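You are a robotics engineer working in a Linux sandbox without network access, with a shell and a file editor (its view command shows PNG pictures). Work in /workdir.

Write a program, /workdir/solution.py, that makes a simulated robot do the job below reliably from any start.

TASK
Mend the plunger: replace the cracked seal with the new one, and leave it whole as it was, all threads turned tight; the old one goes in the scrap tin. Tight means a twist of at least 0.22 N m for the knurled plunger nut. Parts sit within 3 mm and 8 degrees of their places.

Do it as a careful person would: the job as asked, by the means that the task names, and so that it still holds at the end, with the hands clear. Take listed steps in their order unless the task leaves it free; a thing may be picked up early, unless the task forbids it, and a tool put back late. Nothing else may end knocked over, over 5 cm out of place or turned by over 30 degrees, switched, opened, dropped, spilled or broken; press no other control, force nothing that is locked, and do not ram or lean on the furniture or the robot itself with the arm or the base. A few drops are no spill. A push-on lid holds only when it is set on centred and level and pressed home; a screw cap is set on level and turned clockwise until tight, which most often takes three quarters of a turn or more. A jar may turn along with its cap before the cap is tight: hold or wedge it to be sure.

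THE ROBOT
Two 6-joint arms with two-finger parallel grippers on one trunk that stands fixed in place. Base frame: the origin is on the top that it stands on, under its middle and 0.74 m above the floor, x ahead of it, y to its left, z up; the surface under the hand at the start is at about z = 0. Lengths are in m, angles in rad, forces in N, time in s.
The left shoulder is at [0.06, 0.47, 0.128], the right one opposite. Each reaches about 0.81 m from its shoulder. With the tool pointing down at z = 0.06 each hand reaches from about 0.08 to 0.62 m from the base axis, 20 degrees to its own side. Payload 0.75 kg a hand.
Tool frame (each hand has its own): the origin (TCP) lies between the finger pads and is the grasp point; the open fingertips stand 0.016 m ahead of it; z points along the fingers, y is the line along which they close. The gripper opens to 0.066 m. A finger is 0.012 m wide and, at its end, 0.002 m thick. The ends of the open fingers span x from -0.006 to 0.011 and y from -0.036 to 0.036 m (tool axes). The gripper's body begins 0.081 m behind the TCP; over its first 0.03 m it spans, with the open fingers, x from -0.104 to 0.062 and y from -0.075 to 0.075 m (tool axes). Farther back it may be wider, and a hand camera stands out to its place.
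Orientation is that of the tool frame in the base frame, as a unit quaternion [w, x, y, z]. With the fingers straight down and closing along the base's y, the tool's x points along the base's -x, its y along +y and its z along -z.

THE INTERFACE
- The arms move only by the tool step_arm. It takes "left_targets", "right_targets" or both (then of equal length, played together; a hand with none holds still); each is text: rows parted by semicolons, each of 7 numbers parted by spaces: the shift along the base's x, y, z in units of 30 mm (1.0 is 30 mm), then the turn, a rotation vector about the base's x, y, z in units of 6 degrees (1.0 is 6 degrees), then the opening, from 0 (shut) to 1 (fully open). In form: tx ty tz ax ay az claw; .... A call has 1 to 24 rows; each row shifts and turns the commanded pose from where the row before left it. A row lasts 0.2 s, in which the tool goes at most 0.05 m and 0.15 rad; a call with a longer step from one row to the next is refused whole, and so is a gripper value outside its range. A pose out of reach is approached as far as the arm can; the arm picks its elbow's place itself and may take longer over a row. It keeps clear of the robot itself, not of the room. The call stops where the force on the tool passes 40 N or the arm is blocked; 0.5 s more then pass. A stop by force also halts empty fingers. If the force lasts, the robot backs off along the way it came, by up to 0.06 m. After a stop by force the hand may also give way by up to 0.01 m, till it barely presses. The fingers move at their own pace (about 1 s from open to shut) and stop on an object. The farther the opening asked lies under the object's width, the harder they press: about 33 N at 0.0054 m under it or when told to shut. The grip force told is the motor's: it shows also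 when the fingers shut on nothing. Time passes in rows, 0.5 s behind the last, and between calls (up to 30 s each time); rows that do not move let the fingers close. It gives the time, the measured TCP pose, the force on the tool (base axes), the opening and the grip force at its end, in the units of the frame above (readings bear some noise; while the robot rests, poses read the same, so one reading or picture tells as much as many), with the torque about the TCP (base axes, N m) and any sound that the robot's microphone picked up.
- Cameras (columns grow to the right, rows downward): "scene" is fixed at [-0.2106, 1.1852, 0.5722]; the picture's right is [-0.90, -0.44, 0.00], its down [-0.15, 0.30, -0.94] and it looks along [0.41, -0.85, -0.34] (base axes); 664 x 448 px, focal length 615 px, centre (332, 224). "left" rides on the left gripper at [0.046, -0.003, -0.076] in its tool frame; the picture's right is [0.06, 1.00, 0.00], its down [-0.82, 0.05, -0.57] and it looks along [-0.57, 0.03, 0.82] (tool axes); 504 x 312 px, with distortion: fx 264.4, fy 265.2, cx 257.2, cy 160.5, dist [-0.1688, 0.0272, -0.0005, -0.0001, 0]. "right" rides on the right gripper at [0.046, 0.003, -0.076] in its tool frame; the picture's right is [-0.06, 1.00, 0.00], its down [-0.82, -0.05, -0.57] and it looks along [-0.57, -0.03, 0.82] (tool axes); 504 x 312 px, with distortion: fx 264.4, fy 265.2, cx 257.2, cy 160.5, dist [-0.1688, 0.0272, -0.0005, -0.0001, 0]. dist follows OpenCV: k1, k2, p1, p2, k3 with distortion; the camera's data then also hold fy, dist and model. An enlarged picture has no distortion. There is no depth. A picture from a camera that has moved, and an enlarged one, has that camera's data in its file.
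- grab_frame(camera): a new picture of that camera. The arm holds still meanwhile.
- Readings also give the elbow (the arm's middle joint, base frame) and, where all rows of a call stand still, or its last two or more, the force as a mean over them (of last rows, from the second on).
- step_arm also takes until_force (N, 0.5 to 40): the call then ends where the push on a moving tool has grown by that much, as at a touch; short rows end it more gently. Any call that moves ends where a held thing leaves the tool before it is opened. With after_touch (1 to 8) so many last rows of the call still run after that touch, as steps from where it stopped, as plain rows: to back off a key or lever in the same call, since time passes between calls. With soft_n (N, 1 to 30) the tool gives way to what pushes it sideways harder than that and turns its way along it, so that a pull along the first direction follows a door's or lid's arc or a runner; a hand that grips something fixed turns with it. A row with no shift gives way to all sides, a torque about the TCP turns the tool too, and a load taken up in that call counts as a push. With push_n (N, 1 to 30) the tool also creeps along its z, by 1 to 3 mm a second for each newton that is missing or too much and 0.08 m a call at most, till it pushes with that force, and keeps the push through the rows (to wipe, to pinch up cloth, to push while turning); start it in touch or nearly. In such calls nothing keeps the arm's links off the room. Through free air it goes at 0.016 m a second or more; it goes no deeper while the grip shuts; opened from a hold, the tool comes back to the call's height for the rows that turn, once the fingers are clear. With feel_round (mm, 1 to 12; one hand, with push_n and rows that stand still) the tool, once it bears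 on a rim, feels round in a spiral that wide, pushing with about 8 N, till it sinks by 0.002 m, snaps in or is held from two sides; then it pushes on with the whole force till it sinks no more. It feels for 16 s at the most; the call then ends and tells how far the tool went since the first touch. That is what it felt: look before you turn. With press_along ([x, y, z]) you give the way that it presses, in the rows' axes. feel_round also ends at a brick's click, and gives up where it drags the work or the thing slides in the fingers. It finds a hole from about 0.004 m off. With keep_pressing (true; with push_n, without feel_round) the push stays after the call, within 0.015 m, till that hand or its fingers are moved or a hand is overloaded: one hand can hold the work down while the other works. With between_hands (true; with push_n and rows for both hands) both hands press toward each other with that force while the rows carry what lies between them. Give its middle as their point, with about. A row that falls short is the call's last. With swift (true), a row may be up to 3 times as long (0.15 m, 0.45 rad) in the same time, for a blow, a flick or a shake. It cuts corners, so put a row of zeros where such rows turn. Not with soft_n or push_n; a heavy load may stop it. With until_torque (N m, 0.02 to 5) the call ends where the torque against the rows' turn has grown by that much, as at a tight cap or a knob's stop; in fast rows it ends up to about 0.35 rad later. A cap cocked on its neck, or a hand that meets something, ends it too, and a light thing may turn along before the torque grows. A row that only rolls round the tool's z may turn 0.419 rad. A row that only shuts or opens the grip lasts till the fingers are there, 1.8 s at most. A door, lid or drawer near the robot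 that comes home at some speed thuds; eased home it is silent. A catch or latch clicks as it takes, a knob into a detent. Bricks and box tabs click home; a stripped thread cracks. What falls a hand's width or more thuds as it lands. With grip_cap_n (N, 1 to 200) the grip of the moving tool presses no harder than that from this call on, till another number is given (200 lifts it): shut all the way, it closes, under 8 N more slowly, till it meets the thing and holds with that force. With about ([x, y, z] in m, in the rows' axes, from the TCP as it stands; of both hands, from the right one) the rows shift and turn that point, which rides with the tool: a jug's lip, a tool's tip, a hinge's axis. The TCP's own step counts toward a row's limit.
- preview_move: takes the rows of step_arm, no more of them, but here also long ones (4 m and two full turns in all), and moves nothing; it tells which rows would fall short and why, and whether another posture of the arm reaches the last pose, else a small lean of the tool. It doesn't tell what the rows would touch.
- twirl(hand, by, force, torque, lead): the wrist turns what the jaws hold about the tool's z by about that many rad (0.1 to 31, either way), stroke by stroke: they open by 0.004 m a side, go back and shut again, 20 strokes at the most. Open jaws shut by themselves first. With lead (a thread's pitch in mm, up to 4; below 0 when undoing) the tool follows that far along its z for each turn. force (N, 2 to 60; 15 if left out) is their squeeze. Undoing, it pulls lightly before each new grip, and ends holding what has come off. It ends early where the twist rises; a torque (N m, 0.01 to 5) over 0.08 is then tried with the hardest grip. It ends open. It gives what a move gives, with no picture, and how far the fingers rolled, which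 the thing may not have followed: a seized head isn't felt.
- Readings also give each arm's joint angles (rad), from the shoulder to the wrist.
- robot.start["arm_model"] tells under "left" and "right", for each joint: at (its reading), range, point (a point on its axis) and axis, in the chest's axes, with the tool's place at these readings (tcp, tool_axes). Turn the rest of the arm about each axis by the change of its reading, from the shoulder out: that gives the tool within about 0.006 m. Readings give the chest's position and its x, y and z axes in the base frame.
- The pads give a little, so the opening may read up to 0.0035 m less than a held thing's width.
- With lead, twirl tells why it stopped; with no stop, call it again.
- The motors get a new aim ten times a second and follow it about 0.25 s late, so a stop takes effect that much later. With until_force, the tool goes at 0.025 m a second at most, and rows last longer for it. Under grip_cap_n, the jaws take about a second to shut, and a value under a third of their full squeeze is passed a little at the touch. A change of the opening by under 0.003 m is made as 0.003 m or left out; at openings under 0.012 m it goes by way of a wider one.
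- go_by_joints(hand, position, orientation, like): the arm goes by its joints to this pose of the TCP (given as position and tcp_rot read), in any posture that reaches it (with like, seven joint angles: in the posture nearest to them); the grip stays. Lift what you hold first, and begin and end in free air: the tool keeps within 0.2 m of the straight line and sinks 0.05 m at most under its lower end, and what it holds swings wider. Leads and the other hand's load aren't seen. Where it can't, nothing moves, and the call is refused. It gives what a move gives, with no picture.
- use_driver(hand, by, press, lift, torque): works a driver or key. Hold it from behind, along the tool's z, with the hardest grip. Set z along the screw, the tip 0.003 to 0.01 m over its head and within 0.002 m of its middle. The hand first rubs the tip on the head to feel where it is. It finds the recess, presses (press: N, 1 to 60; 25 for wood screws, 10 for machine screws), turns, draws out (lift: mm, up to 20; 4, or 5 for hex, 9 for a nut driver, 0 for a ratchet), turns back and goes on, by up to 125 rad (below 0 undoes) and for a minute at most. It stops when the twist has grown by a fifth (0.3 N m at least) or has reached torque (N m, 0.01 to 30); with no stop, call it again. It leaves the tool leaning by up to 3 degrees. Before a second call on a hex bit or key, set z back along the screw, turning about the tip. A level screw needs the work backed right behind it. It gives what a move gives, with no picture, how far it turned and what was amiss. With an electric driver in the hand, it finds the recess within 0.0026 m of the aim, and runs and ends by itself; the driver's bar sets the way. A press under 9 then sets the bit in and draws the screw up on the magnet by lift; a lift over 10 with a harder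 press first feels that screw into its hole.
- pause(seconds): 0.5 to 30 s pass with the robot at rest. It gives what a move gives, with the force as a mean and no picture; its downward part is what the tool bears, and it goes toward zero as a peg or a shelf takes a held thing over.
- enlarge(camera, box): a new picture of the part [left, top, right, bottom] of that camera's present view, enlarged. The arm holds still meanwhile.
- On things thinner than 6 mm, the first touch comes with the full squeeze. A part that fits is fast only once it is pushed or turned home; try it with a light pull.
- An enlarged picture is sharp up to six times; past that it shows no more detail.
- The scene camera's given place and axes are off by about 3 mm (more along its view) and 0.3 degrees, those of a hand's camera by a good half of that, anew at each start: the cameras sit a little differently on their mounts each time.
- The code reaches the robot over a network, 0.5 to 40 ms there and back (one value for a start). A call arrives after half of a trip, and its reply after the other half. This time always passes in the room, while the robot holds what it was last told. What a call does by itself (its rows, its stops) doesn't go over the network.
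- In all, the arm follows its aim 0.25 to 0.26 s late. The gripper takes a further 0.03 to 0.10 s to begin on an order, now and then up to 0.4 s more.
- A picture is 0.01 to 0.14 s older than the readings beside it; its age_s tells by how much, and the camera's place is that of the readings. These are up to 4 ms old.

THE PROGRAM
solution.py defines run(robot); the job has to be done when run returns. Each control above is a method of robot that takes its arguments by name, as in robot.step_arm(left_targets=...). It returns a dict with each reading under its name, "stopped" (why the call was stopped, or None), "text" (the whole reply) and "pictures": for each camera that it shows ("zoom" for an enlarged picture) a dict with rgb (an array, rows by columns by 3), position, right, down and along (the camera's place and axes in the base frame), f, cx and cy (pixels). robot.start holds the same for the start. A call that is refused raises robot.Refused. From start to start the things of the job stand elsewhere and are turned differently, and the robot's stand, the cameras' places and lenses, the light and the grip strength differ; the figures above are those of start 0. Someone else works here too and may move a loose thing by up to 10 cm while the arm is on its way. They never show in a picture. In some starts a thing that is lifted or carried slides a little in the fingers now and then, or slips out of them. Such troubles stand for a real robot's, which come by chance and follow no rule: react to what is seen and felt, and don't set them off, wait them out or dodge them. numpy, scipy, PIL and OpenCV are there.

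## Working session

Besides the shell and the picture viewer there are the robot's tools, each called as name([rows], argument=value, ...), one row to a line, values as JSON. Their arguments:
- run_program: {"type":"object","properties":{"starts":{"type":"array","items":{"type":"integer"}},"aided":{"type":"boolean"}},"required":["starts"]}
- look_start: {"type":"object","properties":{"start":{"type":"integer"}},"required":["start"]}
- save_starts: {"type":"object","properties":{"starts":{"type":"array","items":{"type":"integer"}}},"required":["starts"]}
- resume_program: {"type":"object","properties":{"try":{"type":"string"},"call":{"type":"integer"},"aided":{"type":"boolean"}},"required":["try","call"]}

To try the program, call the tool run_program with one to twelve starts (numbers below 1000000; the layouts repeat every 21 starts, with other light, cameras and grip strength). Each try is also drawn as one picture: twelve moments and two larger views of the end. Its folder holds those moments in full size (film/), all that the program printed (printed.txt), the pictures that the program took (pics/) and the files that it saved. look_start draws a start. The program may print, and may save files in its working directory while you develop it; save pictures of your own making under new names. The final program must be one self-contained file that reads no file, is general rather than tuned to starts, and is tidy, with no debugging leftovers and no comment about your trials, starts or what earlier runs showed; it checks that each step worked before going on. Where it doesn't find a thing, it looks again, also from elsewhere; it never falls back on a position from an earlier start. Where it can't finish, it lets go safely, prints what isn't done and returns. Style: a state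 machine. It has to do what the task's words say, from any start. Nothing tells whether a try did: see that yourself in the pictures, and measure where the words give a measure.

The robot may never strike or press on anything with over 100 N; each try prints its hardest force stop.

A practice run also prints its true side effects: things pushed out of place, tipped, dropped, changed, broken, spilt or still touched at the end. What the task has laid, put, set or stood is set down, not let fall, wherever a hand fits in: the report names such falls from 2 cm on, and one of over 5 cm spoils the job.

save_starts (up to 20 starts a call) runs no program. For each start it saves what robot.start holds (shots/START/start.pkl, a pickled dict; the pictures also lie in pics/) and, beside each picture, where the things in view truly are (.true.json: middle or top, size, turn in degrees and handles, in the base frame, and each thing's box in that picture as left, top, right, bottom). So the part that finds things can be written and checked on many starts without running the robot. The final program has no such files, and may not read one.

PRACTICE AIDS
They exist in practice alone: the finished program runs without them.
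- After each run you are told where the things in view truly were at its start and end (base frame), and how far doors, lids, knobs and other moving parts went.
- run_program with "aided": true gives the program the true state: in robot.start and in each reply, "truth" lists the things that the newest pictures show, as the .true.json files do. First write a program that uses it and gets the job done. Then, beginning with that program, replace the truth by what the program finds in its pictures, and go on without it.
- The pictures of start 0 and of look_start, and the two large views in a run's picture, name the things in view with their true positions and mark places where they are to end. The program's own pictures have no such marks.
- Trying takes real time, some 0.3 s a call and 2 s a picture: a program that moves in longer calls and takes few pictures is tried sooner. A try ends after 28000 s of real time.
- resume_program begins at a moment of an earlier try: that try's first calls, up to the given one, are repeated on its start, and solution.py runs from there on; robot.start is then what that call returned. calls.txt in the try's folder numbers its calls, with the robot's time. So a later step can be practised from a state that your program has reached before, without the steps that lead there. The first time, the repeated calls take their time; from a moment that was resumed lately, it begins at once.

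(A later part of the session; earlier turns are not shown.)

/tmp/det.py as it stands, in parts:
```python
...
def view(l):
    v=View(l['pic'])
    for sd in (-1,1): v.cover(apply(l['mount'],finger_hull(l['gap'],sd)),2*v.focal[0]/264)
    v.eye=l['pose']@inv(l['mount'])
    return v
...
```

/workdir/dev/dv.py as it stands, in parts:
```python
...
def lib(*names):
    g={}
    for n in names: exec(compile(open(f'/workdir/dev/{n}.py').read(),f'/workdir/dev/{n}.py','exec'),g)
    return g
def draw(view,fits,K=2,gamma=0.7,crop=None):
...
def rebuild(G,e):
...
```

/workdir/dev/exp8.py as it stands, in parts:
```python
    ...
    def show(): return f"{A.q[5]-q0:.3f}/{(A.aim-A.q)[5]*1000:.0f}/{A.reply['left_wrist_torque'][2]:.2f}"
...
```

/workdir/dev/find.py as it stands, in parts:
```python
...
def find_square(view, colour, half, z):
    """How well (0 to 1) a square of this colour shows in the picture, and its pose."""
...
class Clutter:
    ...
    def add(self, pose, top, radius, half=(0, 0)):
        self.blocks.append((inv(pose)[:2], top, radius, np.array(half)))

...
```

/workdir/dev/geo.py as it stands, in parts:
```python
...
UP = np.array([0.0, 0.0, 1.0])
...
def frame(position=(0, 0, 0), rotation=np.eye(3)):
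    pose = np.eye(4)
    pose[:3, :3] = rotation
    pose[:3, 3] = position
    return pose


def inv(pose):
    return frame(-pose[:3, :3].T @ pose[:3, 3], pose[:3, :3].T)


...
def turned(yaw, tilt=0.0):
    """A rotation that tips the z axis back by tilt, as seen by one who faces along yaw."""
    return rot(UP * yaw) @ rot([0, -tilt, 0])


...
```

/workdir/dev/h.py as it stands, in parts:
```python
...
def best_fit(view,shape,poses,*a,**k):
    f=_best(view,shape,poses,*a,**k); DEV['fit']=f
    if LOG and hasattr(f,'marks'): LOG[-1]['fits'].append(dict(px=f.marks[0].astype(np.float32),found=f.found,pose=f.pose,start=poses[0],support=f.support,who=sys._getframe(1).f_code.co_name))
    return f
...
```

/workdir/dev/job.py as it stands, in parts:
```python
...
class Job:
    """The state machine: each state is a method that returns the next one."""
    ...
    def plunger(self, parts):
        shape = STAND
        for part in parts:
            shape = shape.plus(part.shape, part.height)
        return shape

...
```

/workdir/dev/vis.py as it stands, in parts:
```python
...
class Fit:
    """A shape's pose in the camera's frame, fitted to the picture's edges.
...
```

```bash
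cd /workdir; cat dev/h.py dev/exp9.py dev/dv.py dev/ed.py; cat /tmp/show.py /tmp/p.sh /tmp/t1.py; ls runs runs/014* | head -60; nproc; free -g
```

```text
# ================================================================ DEV HARNESS
import pickle, os, time, sys
STATES='survey choose search undo_nut lift_off put_aside fetch thread_on tighten put_in_tin recover finish give_up'.split()
np.set_printoptions(precision=1, suppress=True, linewidth=200)
LOG=[]; OUT=[]; DEV=dict(calls=0,truth=[],t=0,state='',pic=None,cap=1000,job=None); CALLS=[]
class Cap(BaseException): pass
def say(*a):
    OUT.append(f"[{DEV['calls']} {DEV['t']:.0f}s] "+' '.join(str(x) for x in a))
class Spy:
    def __init__(s,robot): s.r=robot; s.start=robot.start; s.Refused=robot.Refused
    def __getattr__(s,n):
        def call(**k):
            if DEV['t']>DEV['cap']: raise Cap()
            DEV['calls']+=1
            r=getattr(s.r,n)(**k)
            if r.get('pictures'): DEV['pic']=list(r['pictures'].values())[0]; DEV['truth']=r.get('truth') or []
            DEV['t']=r.get('time_s',DEV['t'])
            ex=[l for l in r['text'].split('\n') if 'ound' in l or 'stopped' in l]
            if ex and n!='enlarge' and n!='grab_frame': say('  !!',ex)
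            j=DEV['job']
            if j and n=='step_arm':
                h=j.hand.name; CALLS.append(f"[{DEV['calls']} {DEV['t']:.0f}s] {sys._getframe(2).f_code.co_name} {h[0]} rows {k[h+'_targets'].count(';')+1 if h+'_targets' in k else 0} {np.array(r[h+'_position'])*1000} q{np.round(r[h+'_joint angles'],2).tolist()} F{np.array(r[h+'_contact_force'])} gap {r[h+'_finger_gap']*1000:.1f} trim{j.hand.trim*1000}")
            return r
        return call
def tr(*names):
    return ' '.join(f"{t['name'][-6:]}{[round(c*1000) for c in t['centre']]}"+(f"t{t['tilt']}/{t.get('yaw')}" if t['tilt'] else '') for t in DEV['truth'] if 'centre' in t and any(n in t['name'] for n in names) and 'size' in t)
def hook(cls,name,after):
    f=getattr(cls,name)
    def g(self,*a,**k):
        r=f(self,*a,**k); after(self,r,*a,**k); return r
    g.__name__=name; setattr(cls,name,g)
_look=Hand.look
def look_(self,close=True):
    n=len(LOG); LOG.append(dict(tag=f"{DEV['state']} {DEV['calls']+1}",fits=[]))
    try: return _look(self,close)
    finally:
        p=dict(DEV['pic']); p['jpg']=cv2.imencode('.png',np.asarray(p.pop('rgb')))[1]
        LOG[n].update(pic=p,pose=self.pose,place=self.place(),gap=self.gap,mount=self.mount,truth=DEV['truth'],hand=self.name,hold=self.hold,load=self.load and self.load.name,stand=self.stand,q=self.q)
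Hand.look=look_
_best=best_fit
def best_fit(view,shape,poses,*a,**k):
    f=_best(view,shape,poses,*a,**k); DEV['fit']=f
    if LOG and hasattr(f,'marks'): LOG[-1]['fits'].append(dict(px=f.marks[0].astype(np.float32),found=f.found,pose=f.pose,start=poses[0],support=f.support,who=sys._getframe(1).f_code.co_name))
    return f
def note_fit(f,who):
    DEV['fit']=f
    if LOG and f is not None and hasattr(f,'marks'): LOG[-1]['fits'].append(dict(px=f.marks[0].astype(np.float32),found=f.found,pose=f.pose,start=f.prior,support=f.support,who=who))
_fs=fit_shape
def fit_shape(*a):
    f=_fs(*a); note_fit(f,'shape'); return f
_fi=Fit.__init__
def fi_(s,*a,**k):
    _fi(s,*a,**k)
    if sys._getframe(1).f_code.co_name=='locate': note_fit(s,'prior')
Fit.__init__=fi_
def fs(): return f"s{DEV['fit'].support:.2f}/{DEV['fit'].count}" if DEV.get('fit') else 's-'
def ax(j): return j.stand()[:3,3]
def tl(T): return f"t{np.degrees(np.arccos(np.clip(T[2,2],-1,1))):.0f}/{np.degrees(np.arctan2(T[1,2],T[0,2])):.0f}"
def tool(T): return f"{T[:3,3]*1000} yaw {np.degrees(np.arctan2(-T[0,1],T[1,1])):.0f} lean {np.degrees(tilt_of(T[:3,:3]@FLIP,np.arctan2(-T[0,1],T[1,1]))):.0f}"
hook(Hand,'inspect',lambda h,r,v: say('   hold',h.hold_seen,h.hold[:3,3]*1000,f'p{h.pitch()/DEG:.1f}',fs(),'gap',h.gap))
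hook(Job,'sight',lambda j,r,v: say('   sight',r,fs(),j.hand.stand[:2,3]*1000,'rise',round(j.hand.rise*1000,1),j.hand.offsets[3:]/DEG,*(['foot',(j.foot()-ax(j))*1000] if j.hand.load else []),tr('stand',j.part.name.split()[-1] if j.hand.load else 'zzz')))
hook(Job,'on_rod',lambda j,r,v,p: say('   on_rod',p.name,r,(p.pose[:3,3]-ax(j))*1000,fs()))
def loc_(j,r,v,p):
    LOG[-1].update(part=p.name,result=r,part_pose=p.pose); say('   locate',p.name,r,p.spot()*1000,tl(p.pose),fs(),tr(p.name.split()[-1]))
hook(Job,'locate',loc_)
_loc=Job.locate
def loc2(j,v,p): LOG[-1].update(prior=p.pose); return _loc(j,v,p)
Job.locate=loc2
def cand_(j,r,v,p):
    LOG[-1].update(part=p.name,cands=r,others=[(o.name,o.pose) for o in j.loose() if o is not p and not o.lost],stack=[(o.name,o.height) for o in j.stack]); say('   candidates',p.name,[f"{p.shape.spot(T)*1000}{tl(T)}" for T in r],tr(p.name.split()[-1]))
hook(Job,'candidates',cand_)
hook(Job,'plan_grip',lambda j,r,p,h: r[1] is not None and abs(r[1][2,2])>0.999 and r[0] is h or say('   plan_grip',r[0].name,None if r[1] is None else tool(r[1])))
hook(Job,'find_stand',lambda j,r: say('   find_stand',j.hand.name,j.hand.stand[:2,3]*1000,fs(),j.hand.offsets[3:]/DEG,round(j.hand.rise*1000,1),tr('stand')))
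hook(Job,'find_tin',lambda j,r: say('   find_tin',j.tin[:2,3]*1000,tr('tin')))
hook(Job,'sight_tin',lambda j,r,*a: say('   sight_tin',r,fs(),DEV['fit'].doubt[:2]*1000,None if j.tin is None else j.tin[:2,3]*1000,tr('tin')))
_sd=Job.set_down
def sd_(j,rest):
    p=j.hand.load; say('   rest',p.shape.spot(rest)*1000,tl(rest),'tool',tool(j.hand.carrying(rest)),'room',round(j.room_at(p.shape.spot(rest),p)*1000)); _sd(j,rest)
Job.set_down=sd_
hook(Job,'slip_over',lambda j,r: say('   slip_over',r,(j.foot()-ax(j))*1000,j.hand.lead()*1000))
hook(Job,'start_nut',lambda j,r: say('   start_nut',r,(j.foot()-ax(j))*1000))
hook(Job,'pull_tight',lambda j,r: say('   pull_tight',r))
hook(Hand,'take',lambda h,r,p: say('   take',p.name,h.hold[:3,3]*1000,f'p{h.pitch()/DEG:.0f}',h.gap,h.reply[h.name+'_finger_force']))
_rel=Hand.release
def rel_(h):
    say('   release',h.load.name,h.load.shape.spot(h.place()@h.hold)*1000,tl(h.place()@h.hold),'lead',h.lead()*1000); _rel(h)
Hand.release=rel_
hook(Arm,'roll',lambda h,r,*a,**k: h.gap<.04 and say('   roll',round(h.q[5],2),'T',r[h.name+'_wrist_torque'][2],h.place()[:3,3]*1000))
_settle=Arm.settle
def settle_(h,goal,*a,**k):
    m=h.miss(goal)[:3]*1000; c=DEV['calls']; _settle(h,goal,*a,**k); say('   settle',m,'->',h.miss(goal)[:3]*1000,DEV['calls']-c)
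Arm.settle=settle_
def freeze(o,memo):
    if isinstance(o,Spy): return ('@robot',)
    if isinstance(o,Shape): return ('@shape',[k for k,v in globals().items() if v is o][0])
    if isinstance(o,(Job,Hand,Part,Table)):
        if id(o) in memo: return ('@ref',id(o))
        memo[id(o)]=1; return ('@obj',id(o),type(o).__name__,{k:freeze(v,memo) for k,v in o.__dict__.items() if k!='reply'})
    if isinstance(o,list): return [freeze(v,memo) for v in o]
    return o
def thaw(o,memo,robot):
    if isinstance(o,list): return [thaw(v,memo,robot) for v in o]
    if isinstance(o,tuple) and o and isinstance(o[0],str):
        if o[0]=='@robot': return robot
        if o[0]=='@shape': return globals()[o[1]]
        if o[0]=='@ref': return memo[o[1]]
        if o[0]=='@obj':
            x=memo[o[1]]=object.__new__(globals()[o[2]]); x.__dict__.update({k:thaw(v,memo,robot) for k,v in o[3].items()}); return x
    return o
CK={}
def state_wrap(name):
    f=getattr(Job,name)
    def g(self):
        DEV['state']=name
        if name!='choose':
            CK[DEV['calls']]=pickle.dumps((name,freeze(self,{}))); say(name.upper(),self.part and self.part.name)
        try: return f(self)
        except Exception as e: say('SETBACK',repr(e)); raise
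    g.__name__=name; setattr(Job,name,g)
for _n in STATES: state_wrap(_n)
def run(robot):
    spy=Spy(robot); t0=time.process_time()
    try:
        if 'scene' in robot.start.get('pictures',{}) and robot.start.get('time_s',0)==0:
            job=Job(spy); state=job.survey; pickle.dump(robot.start,open('start.pkl','wb'))
        else:
            d,c=open('/workdir/dev/resume.txt').read().split(); DEV['calls']=int(c)
            spy.start=pickle.load(open(f'/workdir/runs/{d}/start.pkl','rb')); pickle.dump(spy.start,open('start.pkl','wb'))
            name,fz=pickle.loads(pickle.load(open(f'/workdir/runs/{d}/ck.pkl','rb'))[int(c)]); job=thaw(fz,{},spy); state=getattr(job,name)
        DEV['job']=job
        if 'experiment' in globals(): experiment(job,state)
        else: job.run(state)
    except Cap: print('CAPPED'); say('CAPPED')
    finally:
        pickle.dump(LOG,open('log.pkl','wb')); pickle.dump(CK,open('ck.pkl','wb')); open('out.txt','w').write('\n'.join(OUT)+'\n'); open('moves.txt','w').write('\n'.join(CALLS)+'\n')
        print('cpu',round(time.process_time()-t0),'looks',len(LOG))

# saboteur: one part is turned upside down on the table, another is let fall
INVERT=set()
_askew,_ready=Part.askew,Part.ready
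Part.askew=lambda p,t: wrap(t-np.pi) if p.name in INVERT else _askew(p,t)
Part.ready=lambda p: p.pose[2,2]<-0.97 if p.name in INVERT else _ready(p)
def drop(job,rng):
    hand,part=job.hand,job.hand.load; S=job.stand()[:3,3]
    for _ in range(200):
        kind=rng.choice(['table','plate','board'],p=[.5,.3,.2])
        a=rng.uniform(0,2*np.pi)
        spot={'table':np.array([rng.uniform(.16,.3),rng.uniform(0,.25),0]),'plate':S+0.055*np.array([np.cos(a),np.sin(a),0]),'board':np.array([rng.uniform(.28,.42),rng.uniform(.28,.4),0])}[kind]
        pose=frame(spot+UP*rng.uniform(.09,.15),attitude(hand.bearing(spot)+rng.choice([-1,1])*rng.uniform(.9,1.4),rng.uniform(45,85)*DEG))
        if hand.manages(pose) and job.clutter(tall=True).depths([pose],hand.points_of_tool(),0.01)[0]<-0.012: break
    say('DROP',part.name,kind,tool(pose)); job.travel(pose); hand.grip(.066); hand.grip(0)
    raise Setback('dropped by the harness')
def experiment(job,state):
    rng=np.random.default_rng(int(abs(job.left.q).sum()*1e4)+SEED)
    names=['nut','follower','upper seal','spacer','cracked seal']
    inv_=rng.choice(names[:3]+['none'],p=INVP); rest=[n for n in names if n!=inv_]; rng.shuffle(rest)
    todo=dict(invert={inv_},drop=set(rest[:NDROP+(inv_=='none')])); say('PLAN',todo); print('plan',todo)
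    _choose=Job.choose
    def choose(j):
        p=j.hand.load
        if p and p.name in todo['invert']: todo['invert'].clear(); INVERT.add(p.name); say('INVERT',p.name)
        if p and p.name in todo['drop']: todo['drop'].discard(p.name); drop(j,rng)
        for p in j.loose():
            if p.name in INVERT and not p.lost and p.ready():
                INVERT.clear(); say('INVERTED',p.name,tr(p.name.split()[-1])); p.lose(p.spot())
        return _choose(j)
    Job.choose=choose
    job.run(state)
SEED,NDROP,INVP=0,1,[.3,.25,.25,.2]
import numpy as np, cv2, json, pickle
from PIL import Image
from scipy.spatial.transform import Rotation as Rot
np.set_printoptions(precision=2,suppress=True,linewidth=200)
def loadpic(base):
    d=json.load(open(base+'.json')); d['rgb']=np.array(Image.open(base+'.png').convert('RGB'))
    for k in ['position','right','down','along']: d[k]=np.array(d[k])
    return d
def proj(d,P):
    R=np.stack([d['right'],d['down'],d['along']],1)
    Q=(np.atleast_2d(P)-d['position'])@R
    return Q[:,:2]/Q[:,2:]*[d['f'],d.get('fy',d['f'])]+[d['cx'],d['cy']]
def mosaic(ims,cols,path,scale=1):
    h=max(i.shape[0] for i in ims);w=max(i.shape[1] for i in ims)
    rows=(len(ims)+cols-1)//cols
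    W=np.zeros((h*rows,w*cols,3),np.uint8)
    for j,i in enumerate(ims): W[(j//cols)*h:(j//cols)*h+i.shape[0],(j%cols)*w:(j%cols)*w+i.shape[1]]=i
    if scale!=1: W=cv2.resize(W,None,fx=scale,fy=scale,interpolation=cv2.INTER_AREA if scale<1 else cv2.INTER_CUBIC)
    Image.fromarray(W).save(path)
def lib(*names):
    g={}
    for n in names: exec(compile(open(f'/workdir/dev/{n}.py').read(),f'/workdir/dev/{n}.py','exec'),g)
    return g
def draw(view,fits,K=2,gamma=0.7,crop=None):
    im=(255*(view.rgb/255.)**gamma).astype(np.uint8).copy()
    im[view.free==0]=im[view.free==0]//2+np.array([0,0,60],np.uint8)
    im=cv2.resize(im,None,fx=K,fy=K,interpolation=cv2.INTER_CUBIC)
    for f in fits:
        if not hasattr(f,'marks'): continue
        for p,ok in zip(f.marks[0],f.found):
            q=(p+0.5)*K-0.5
            cv2.circle(im,(int(round(q[0]*16)),int(round(q[1]*16))),16,(0,255,0) if ok else (255,0,0),-1,cv2.LINE_AA,4)
    if crop: im=im[crop[1]*K:crop[3]*K,crop[0]*K:crop[2]*K]
    return im
def toolpose(r,h='left'):
    w=r[h+'_tcp_rot']; T=np.eye(4); T[:3,:3]=Rot.from_quat([*w[1:],w[0]]).as_matrix(); T[:3,3]=r[h+'_position']; return T
def rebuild(G,e):
    p=dict(e['pic']); p['rgb']=cv2.imdecode(p.pop('jpg'),1)
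    v=G['View'](p); v.eye=e['place']@G['inv'](e['mount'])
    for s in (-1,1): v.cover(G['apply'](e['mount'],G['finger_hull'](e['gap'],s)),0.008*v.focal[0])
    if e['load']:
        sh={'nut':'NUT','spacer':'SPACER','follower':'FOLLOWER'}.get(e['load'],'SEAL')
        v.cover(G['apply'](e['mount']@e['hold'],G[sh].hull()),0.01*v.focal[0])
    return v
def sub(f,a,b,n=1):
    f='/workdir/dev/'+f; s=open(f).read(); assert s.count(a)>=1,(f,a); assert n!=1 or s.count(a)==1,(f,a,s.count(a)); open(f,'w').write(s.replace(a,b))
def between(f,a,b,new):
    f='/workdir/dev/'+f; s=open(f).read(); i=s.index(a); j=s.index(b,i); open(f,'w').write(s[:i]+new+s[j:])
import pickle,sys,cv2,numpy as np
d=sys.argv[1]; L=pickle.load(open(f'/workdir/runs/{d}/log.pkl','rb'))
want=[int(a) for a in sys.argv[2:]]
tiles=[]
for e in L:
    c=int(e['tag'].split()[-1])
    if c not in want or 'pic' not in e: continue
    im=cv2.imdecode(e['pic']['jpg'],1)[...,::-1].copy()
    s=640/im.shape[1]; im=cv2.resize(im,None,fx=s,fy=s)
    cols=[(0,255,0),(255,255,0),(0,255,255),(255,0,255)]
    for i,f in enumerate(e['fits']):
        for p,ok in zip(f['px'],f['found']):
            cv2.circle(im,(int((p[0]+.5)*s),int((p[1]+.5)*s)),1,cols[i%4] if ok else (0,0,255),-1)
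    cv2.putText(im,e['tag']+' '+' '.join(f"{f['who']}{f['support']:.2f}" for f in e['fits']),(4,14),0,0.45,(255,255,255),1)
    tiles.append(cv2.resize(im,(640,396)))
if len(tiles)%2 and len(tiles)>1: tiles.append(tiles[0]*0)
im=tiles[0] if len(tiles)==1 else np.vstack([np.hstack(tiles[i:i+2]) for i in range(0,len(tiles),2)])
cv2.imwrite('/tmp/show.png',im)
p () 
{ 
    awk -v a=$2 -v b=$3 '{c=substr($1,2)+0; if(c>=a&&c<=b) print}' runs/$1/out.txt | grep -v '!!' | cut -c1-${4:-165}
}
import sys,time,glob; sys.path.insert(0,'/workdir/dev')
from dv import *
G=lib('geo','vis','find','arm','hand','job'); globals().update(G)
class R: pass
for d in sys.argv[1:]:
    r=R(); r.start=pickle.load(open(f'/workdir/runs/{d}/start.pkl','rb')); J=Job(r)
    L=pickle.load(open(f'/workdir/runs/{d}/log.pkl','rb'))
    for e in L:
        if 'pic' not in e: continue
        who=[f['who'] for f in e['fits']]
        if 'confirm' in who:
            v=rebuild(G,e); f=e['fits'][who.index('confirm')]; T=v.eye@f['pose']
            tt=min((t for t in e['truth'] if 'size' in t and 'centre' in t and t['size'][0]<0.06),key=lambda t:np.linalg.norm(np.array(t['centre'][:2])-T[:2,3]),default=None)
            if tt is None: continue
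            p={'knurled plunger nut':J.nut,'seal':J.new,'cracked seal':J.old,'brass spacer':J.mended[1],'brass follower':J.mended[3]}[tt['name']]
            p.pose=frame(T[:3,3]*[1,1,0]+[0.01,-0.015,0]); t0=time.time(); ok=J.locate(v,p); t1=time.time()
            fit=fit_shape(v,p.shape,p.spot()); P=v.eye@fit.pose
            print(e['tag'],p.name,ok,p.spot()*1000,'old',T[:3,3]*1000,round(f['support'],2),f"tilt {np.degrees(np.arccos(p.pose[2,2])):.1f} | any {fit.support:.2f}/{fit.count} {np.degrees(np.arccos(P[2,2])):.1f} z{p.shape.spot(P)[2]*1000:.1f} {t1-t0:.2f}s {time.time()-t1:.2f}s",tt['tilt'])
    e=[e for e in L if e['tag'].startswith('survey')][-1]; v=rebuild(G,e); J.left.stand=e['stand']; t0=time.time()
    print([SEAL.spot(T)*1000 for T in J.candidates(v,J.new)],time.time()-t0,[t['centre'] for t in e['truth'] if t['name']=='seal'])
    J.new.pose=frame([.25,.1,0]); J.new.lost=False; t0=time.time(); print(J.plan_grip(J.new,J.left)[1],time.time()-t0)
runs:
003_start12
004_start12
005_start13
006_start13
007_start12
008_start12
009_start12
010_start10
010_start13
010_start15
010_start17
010_start20
010_start4
010_start7
010_start8
011_start13
011_start8
012_start12
012_start13
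012_start7
013_start0
013_start1
013_start13
013_start2
013_start3
013_start4
013_start5
013_start6
013_start8
013_start9
014_start22
014_start23
014_start25
014_start28
014_start31
014_start34
014_start39
014_start41

runs/014_start22:
calls.txt
ck.pkl
film
film.png
log.pkl
moves.txt
out.txt
pics
printed.txt
solution.py
start.pkl

runs/014_start23:
calls.txt
ck.pkl
film
film.png
log.pkl
moves.txt
2
               total        used        free      shared  buff/cache   available
Mem:               3           0           3           0           0           3
Swap:              0           0           0
```

```bash
cd /workdir; cat > /tmp/ls.py <<'E'
import sys,glob,pickle,numpy as np
for d in sorted(glob.glob('/workdir/runs/014*')):
    L=pickle.load(open(d+'/log.pkl','rb'))
    n=sum('prior' in e for e in L); m=sum('cands' in e for e in L)
    tilts=set()
    for e in L:
        if 'prior' in e or 'cands' in e:
            for t in e['truth']:
                if t.get('tilt'): tilts.add((t['name'],round(t['tilt']/10)*10))
    print(d,len(L),n,m,tilts)
e=[e for e in L if 'prior' in e][0]; print(e['truth'])
E
python3 /tmp/ls.py; . /tmp/p.sh; grep -n "sight_tin\|find_tin\|PUT_IN" runs/014_start41/out.txt | cut -c1-170 | head -30
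```

```text
/workdir/runs/014_start22 18 2 1 set()
/workdir/runs/014_start23 23 3 2 set()
/workdir/runs/014_start25 80 21 9 set()
/workdir/runs/014_start28 115 37 5 {('seal', 20)}
/workdir/runs/014_start31 196 147 37 {('knurled plunger nut', 90)}
/workdir/runs/014_start34 26 4 3 set()
/workdir/runs/014_start39 35 4 1 set()
/workdir/runs/014_start41 164 57 23 {('brass spacer', 180), ('cracked seal', 180)}
[{'name': 'plunger stand', 'centre': [0.409, 0.186, 0.065], 'size': [0.14, 0.14, 0.129], 'yaw': -106.0, 'tilt': 0, 'foot_top_z': [0.0, 0.129]}, {'name': 'seal', 'centre': [0.443, 0.551, 0.017], 'size': [0.051, 0.051, 0.016], 'yaw': -164.0, 'tilt': 0, 'foot_top_z': [0.009, 0.025]}, {'name': 'brass spacer', 'centre': [0.409, 0.186, 0.073], 'size': [0.04, 0.04, 0.026], 'yaw': -106.0, 'tilt': 0, 'foot_top_z': [0.06, 0.086]}, {'name': 'seal', 'centre': [0.409, 0.186, 0.094], 'size': [0.051, 0.051, 0.016], 'yaw': -106.0, 'tilt': 0, 'foot_top_z': [0.086, 0.102]}, {'name': 'brass follower', 'centre': [0.409, 0.186, 0.102], 'size': [0.04, 0.04, 0.025], 'yaw': -106.0, 'tilt': 0, 'foot_top_z': [0.09, 0.115]}, {'name': 'knurled plunger nut', 'centre': [0.409, 0.186, 0.123], 'size': [0.034, 0.034, 0.016], 'yaw': -106.0, 'tilt': 0, 'foot_top_z': [0.115, 0.131]}, {'name': 'cracked seal', 'centre': [0.409, 0.186, 0.064], 'size': [0.051, 0.051, 0.016], 'yaw': -106.0, 'tilt': 0, 'foot_top_z': [0.056, 0.072]}, {'name': 'plunger parts board', 'centre': [0.333, 0.517, 0.008], 'size': [0.27, 0.33, 0.015], 'yaw': -90.0, 'tilt': 0, 'foot_top_z': [0.0, 0.015]}, {'name': 'brown shorts', 'centre': [0.311, -0.382, 0.032], 'corners': [[0.175, -0.279, 0.061], [0.231, -0.503, 0.029], [0.454, -0.442, 0.003], [0.442, -0.331, 0.009]], 'top_z': 0.103, 'own_corners': [[0.268, -0.343, 0.001], [0.288, -0.45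, 0.001], [0.316, -0.461, 0.023], [0.225, -0.35, 0.001]], 'lies_open': 0.21, 'neck': [0.324, -0.462, 0.051]}, {'name': 'manifold board', 'centre': [0.544, 0.5, -0.165], 'size': [0.27, 0.16, 0.079], 'yaw': -90.0, 'tilt': 0, 'foot_top_z': [-0.205, -0.126]}, {'name': 'scrap tin', 'centre': [0.332, 0.006, 0.018], 'size': [0.13, 0.13, 0.035], 'yaw': -101.0, 'tilt': 0, 'foot_top_z': [0.0, 0.035]}]
272:[416 531s]    sight_tin True s1.00/113 [2. 1.] [315.3  12.7] ap tin[332, 6, 18]
273:[416 531s]    find_tin [315.3  12.7] ap tin[332, 6, 18]
278:[426 542s] PUT_IN_TIN cracked seal
280:[428 544s]    sight_tin True s1.00/77 [0.3 0.2] [331.7   8.6] ap tin[332, 6, 18]
282:[430 545s]    sight_tin False s0.71/75 [0.4 0.3] [331.7   8.6] ap tin[332, 6, 18]
284:[432 548s]    sight_tin True s0.96/72 [1.6 0.9] [327.8  17.3] ap tin[332, 6, 18]
285:[432 548s]    find_tin [327.8  17.3] ap tin[332, 6, 18]
287:[434 552s]    sight_tin False s0.66/59 [0.5 0.3] [327.8  17.3] ap tin[332, 6, 18]
289:[436 554s]    sight_tin True s0.88/85 [1.6 1.1] [329.3  18.4] ap tin[332, 6, 18]
290:[436 554s]    find_tin [329.3  18.4] ap tin[332, 6, 18]
292:[438 558s]    sight_tin False s0.70/76 [0.4 0.2] [329.3  18.4] ap tin[332, 6, 18]
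294:[440 561s]    sight_tin True s0.88/81 [1.7 1.1] [329.6  19.2] ap tin[332, 6, 18]
295:[440 561s]    find_tin [329.6  19.2] ap tin[332, 6, 18]
297:[442 564s]    sight_tin False s0.62/79 [0.4 0.2] [329.6  19.2] ap tin[332, 6, 18]
299:[444 567s]    sight_tin True s0.89/80 [1.5 1. ] [328.8  17.7] ap tin[332, 6, 18]
300:[444 567s]    find_tin [328.8  17.7] ap tin[332, 6, 18]
303:[449 573s] PUT_IN_TIN cracked seal
305:[451 577s]    sight_tin False s0.58/48 [1.  0.3] [328.8  17.7] ap tin[332, 6, 18]
307:[453 580s]    sight_tin True s0.90/82 [1.5 1. ] [328.4  17.2] ap tin[332, 6, 18]
308:[453 580s]    find_tin [328.4  17.2] ap tin[332, 6, 18]
310:[455 583s]    sight_tin False s0.69/54 [0.7 0.3] [328.4  17.2] ap tin[332, 6, 18]
312:[457 586s]    sight_tin True s0.88/83 [1.7 1. ] [328.7  17.2] ap tin[332, 6, 18]
313:[457 586s]    find_tin [328.7  17.2] ap tin[332, 6, 18]
315:[459 589s]    sight_tin False s0.65/57 [0.7 0.3] [328.7  17.2] ap tin[332, 6, 18]
317:[461 592s]    sight_tin True s0.89/80 [1.6 1. ] [328.3  17.8] ap tin[332, 6, 18]
318:[461 592s]    find_tin [328.3  17.8] ap tin[332, 6, 18]
320:[463 595s]    sight_tin False s0.75/71 [0.6 0.2] [328.3  17.8] ap tin[332, 6, 18]
322:[465 598s]    sight_tin True s0.91/100 [1.4 0.8] [327.7  17. ] ap tin[332, 6, 18]
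323:[465 598s]    find_tin [327.7  17. ] ap tin[332, 6, 18]
325:[467 602s]    sight_tin False s0.74/69 [0.5 0.3] [327.7  17. ] ap tin[332, 6, 18]
```

```bash
cd /workdir; python3 /tmp/show.py 014_start41 416 428 430 432 434 451
```

```text
(no output)
```

View /tmp/show.png

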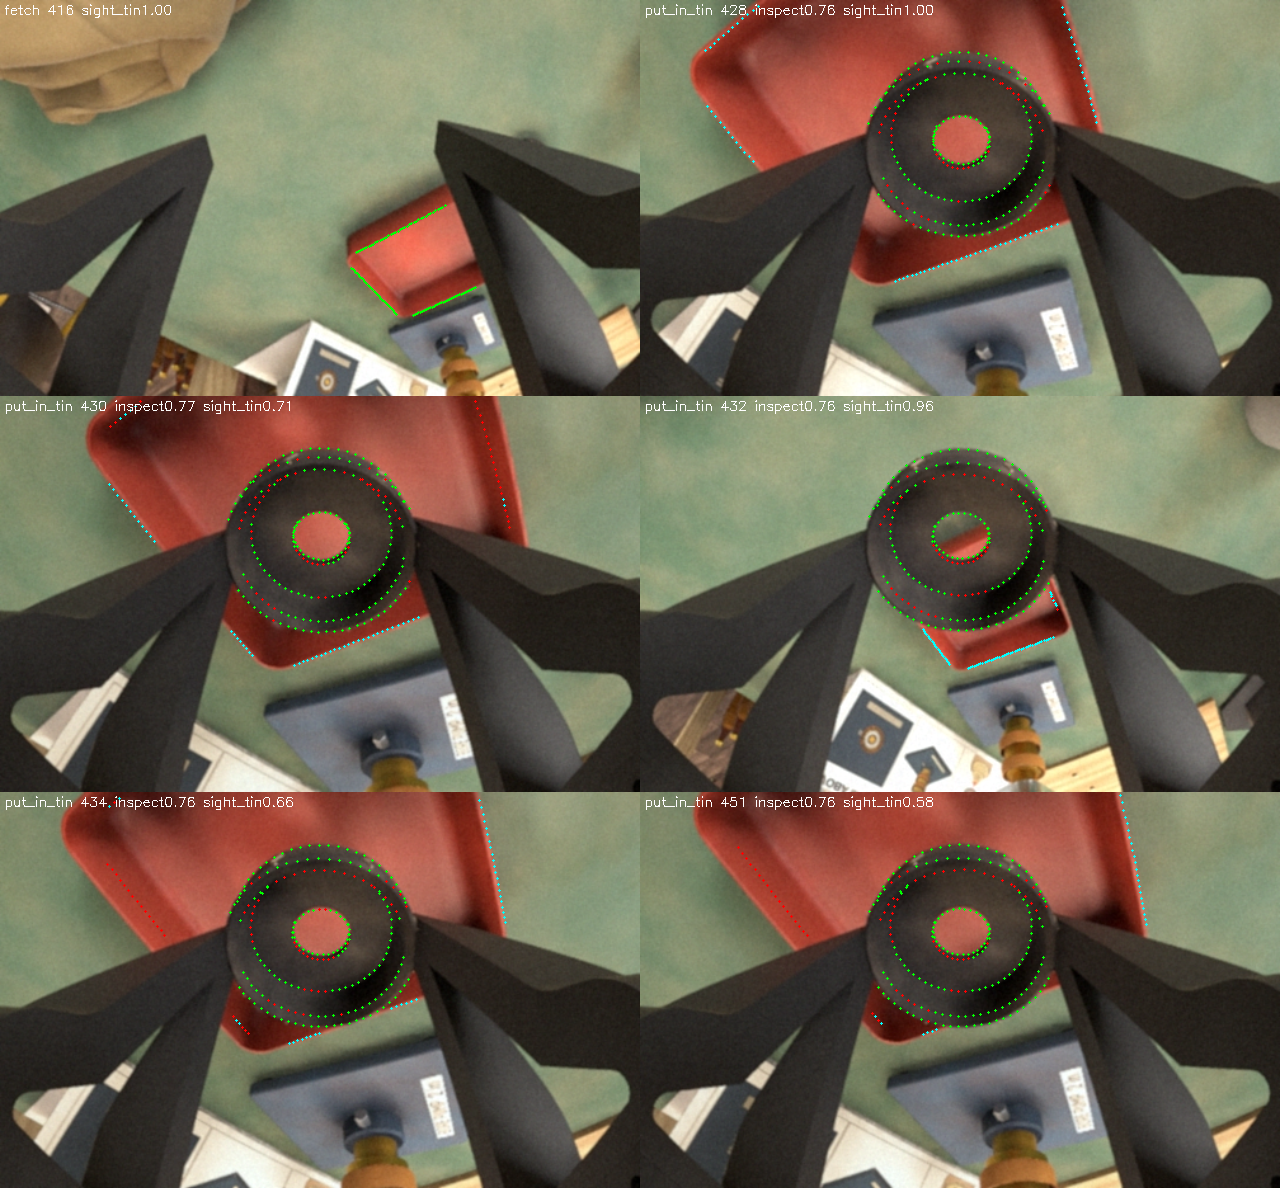

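```bash
cd /workdir; . /tmp/p.sh; p 014_start41 405 432 200; grep -h "find_stand right" runs/01[034]*/out.txt | cut -c1-150; grep -h "sight_tin" runs/013*/out.txt | cut -c1-120 | head -40
```

```text
[405 517s]    roll -1.66 T 0.51 [409.6 183.8 128. ]
[406 518s]    roll -1.66 T -0.03 [409.6 183.8 128. ]
[406 518s]    pull_tight True
[406 518s]    release nut [410.3 184.6 115.5] t1/-124 lead [-2.8 13.1  8.6  0.  -4.5  4.1]
[411 522s]    sight True s0.87/391 [410.6 184.6] rise -0.1 [1.6 0.2 0.1]  stand[409, 186, 65]
[411 522s]    on_rod nut True [ -0.5   0.1 116.8] s0.93/147
[411 522s] FETCH cracked seal
[414 529s]    find_stand right [390.  197.1] s0.70/776 [-0.2  1.  -0. ] 5.4  stand[409, 186, 65]
[416 531s]    sight_tin True s1.00/113 [2. 1.] [315.3  12.7] ap tin[332, 6, 18]
[416 531s]    find_tin [315.3  12.7] ap tin[332, 6, 18]
[418 535s]    locate cracked seal True [193.8  -8.2   5.4] t3/14 s0.77/255 seal[410, 185, 64] seal[410, 186, 94] d seal[195, -10, 8]
[423 539s]    settle [ 1.8 -1.5  1.4] -> [ 0.1 -0.  -2. ] 4
[424 541s]    take cracked seal [ 2.8  0.  21.7] p-3 0.0498 32.7
[426 542s]    hold True [ 2.5 -0.4 20.9] p-0.2 s0.77/233 gap 0.0498
[426 542s] PUT_IN_TIN cracked seal
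[428 544s]    hold True [ 2.5 -0.4 21.3] p0.5 s0.76/231 gap 0.0498
[428 544s]    sight_tin True s1.00/77 [0.3 0.2] [331.7   8.6] ap tin[332, 6, 18]
[430 545s]    hold True [ 2.4 -0.4 21.4] p0.7 s0.77/231 gap 0.0498
[430 545s]    sight_tin False s0.71/75 [0.4 0.3] [331.7   8.6] ap tin[332, 6, 18]
[432 548s]    hold True [ 2.9 -0.4 21. ] p-3.7 s0.76/221 gap 0.0492
[432 548s]    sight_tin True s0.96/72 [1.6 0.9] [327.8  17.3] ap tin[332, 6, 18]
[432 548s]    find_tin [327.8  17.3] ap tin[332, 6, 18]
[398 424s]    find_stand right [401.9 110.8] s0.71/767 [ 2.4 -0.4  0.3] 2.0  stand[397, 114, 65]
[432 485s]    find_stand right [396.4 150.6] s0.77/746 [-1.  -0.1 -0.3] 3.5  stand[377, 162, 65]
[376 427s]    find_stand right [373.9  69.9] s0.78/766 [-0.1 -1.8 -0. ] 2.9  stand[385, 65, 65]
[434 455s]    find_stand right [401.5 132.2] s0.72/766 [-2.4  4.1 -0.4] -0.0  stand[403, 127, 65]
[511 550s]    find_stand right [367.9 102.7] s0.77/770 [2.2 0.7 0.2] 2.0  stand[362, 99, 65]
[393 424s]    find_stand right [440.5 148.4] s0.76/760 [-2.5  2.  -1. ] -5.9  stand[427, 155, 65]
[402 426s]    find_stand right [377.8 146.9] s0.76/775 [0.5 1.7 0.1] 0.4  stand[387, 137, 65]
[448 462s]    find_stand right [412.1 139.7] s0.74/764 [-0.9  0.5 -0.2] -0.1  stand[406, 142, 65]
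[99 173s]    find_stand right [410.5 101.8] s0.78/705 [ 1.1 -0.8  0.1] 1.9  stand[397, 110, 65]
[75 136s]    find_stand right [384.1 142. ] s0.79/717 [-6.   0.5 -0.5] 1.2  stand[394, 141, 65]
[414 529s]    find_stand right [390.  197.1] s0.70/776 [-0.2  1.  -0. ] 5.4  stand[409, 186, 65]
[401 428s]    sight_tin True s0.99/160 [0.4 0.7] [ 382.3 -100.8] ap tin[381, -98, 18]
[409 436s]    sight_tin True s0.94/52 [0.2 0.5] [382.  -97.8] ap tin[381, -98, 18]
[435 489s]    sight_tin True s1.00/160 [0.3 0.5] [ 350.  -103.4] ap tin[353, -87, 18]
[445 498s]    sight_tin True s0.94/67 [0.2 0.6] [355.5 -92.5] ap tin[353, -87, 18]
[447 499s]    sight_tin True s1.00/55 [0.2 0.7] [352.6 -89.2] ap tin[353, -87, 18]
[379 430s]    sight_tin True s1.00/146 [0.7 0.4] [ 364.7 -115.5] ap tin[362, -118, 18]
[391 442s]    sight_tin True s1.00/52 [0.6 0.2] [ 363.5 -123.5] ap tin[362, -118, 18]
[437 459s]    sight_tin True s0.97/160 [0.3 0.5] [347.4 -83.3] ap tin[355, -90, 18]
[448 468s]    sight_tin True s1.00/60 [0.2 0.6] [348.8 -80.6] ap tin[355, -90, 18]
[514 553s]    sight_tin True s0.92/160 [0.9 0.3] [422.  -73.3] ap tin[424, -73, 18]
[527 565s]    sight_tin True s1.00/54 [0.7 0.2] [422.5 -70.3] ap tin[424, -73, 18]
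[396 427s]    sight_tin True s0.99/160 [0.4 0.5] [351.8 -88.2] ap tin[361, -76, 18]
[407 437s]    sight_tin True s1.00/60 [0.2 0.4] [357.1 -78.1] ap tin[361, -76, 18]
[405 429s]    sight_tin True s1.00/142 [0.4 0.6] [353.7 -63.1] ap tin[359, -71, 18]
[418 440s]    sight_tin True s1.00/56 [0.2 0.6] [356.9 -66.3] ap tin[359, -71, 18]
[451 466s]    sight_tin True s1.00/160 [0.6 0.3] [361.3 -87.7] ap tin[364, -84, 18]
[462 476s]    sight_tin True s1.00/56 [0.6 0.2] [362.7 -85.7] ap tin[364, -84, 18]
```

```bash
cd /workdir; cat > /tmp/t2.py <<'E'
import sys,time,glob; sys.path.insert(0,'/workdir/dev')
from dv import *
G=lib('geo','vis','find','arm','hand','job'); globals().update(G)
class R: pass
d='014_start41'
r=R(); r.start=pickle.load(open(f'/workdir/runs/{d}/start.pkl','rb')); J=Job(r)
L=pickle.load(open(f'/workdir/runs/{d}/log.pkl','rb'))
e=[e for e in L if e['tag']=='fetch 414'][0]; view=rebuild(G,e)
score, square = find_square(view, "grey", 0.07, 0.014)
shape, spread = J.plunger(J.mended), [0.02, 0.02, 0.01, 0.06, 0.06, 0.1]
fit = best_fit(view, shape, [inv(view.eye) @ square], spread, (0.03, 0.03), UP * 0.03)
quarters = [fit.pose @ frame(rotation=turned(quarter * np.pi / 2)) for quarter in range(4)]
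fit = max((Fit(view, shape, pose, spread, 4, UP * 0.03) for pose in quarters), key=lambda fit: fit.support)
print(fit.support,fit.doubt,(view.eye@fit.pose)[:3,3])
Image.fromarray(draw(view,[fit],3)).save('/tmp/show.png')
E
python3 /tmp/t2.py
```

```text
0.829733163913596 [0.   0.   0.   0.   0.01 0.01] [0.39 0.2  0.  ]
```

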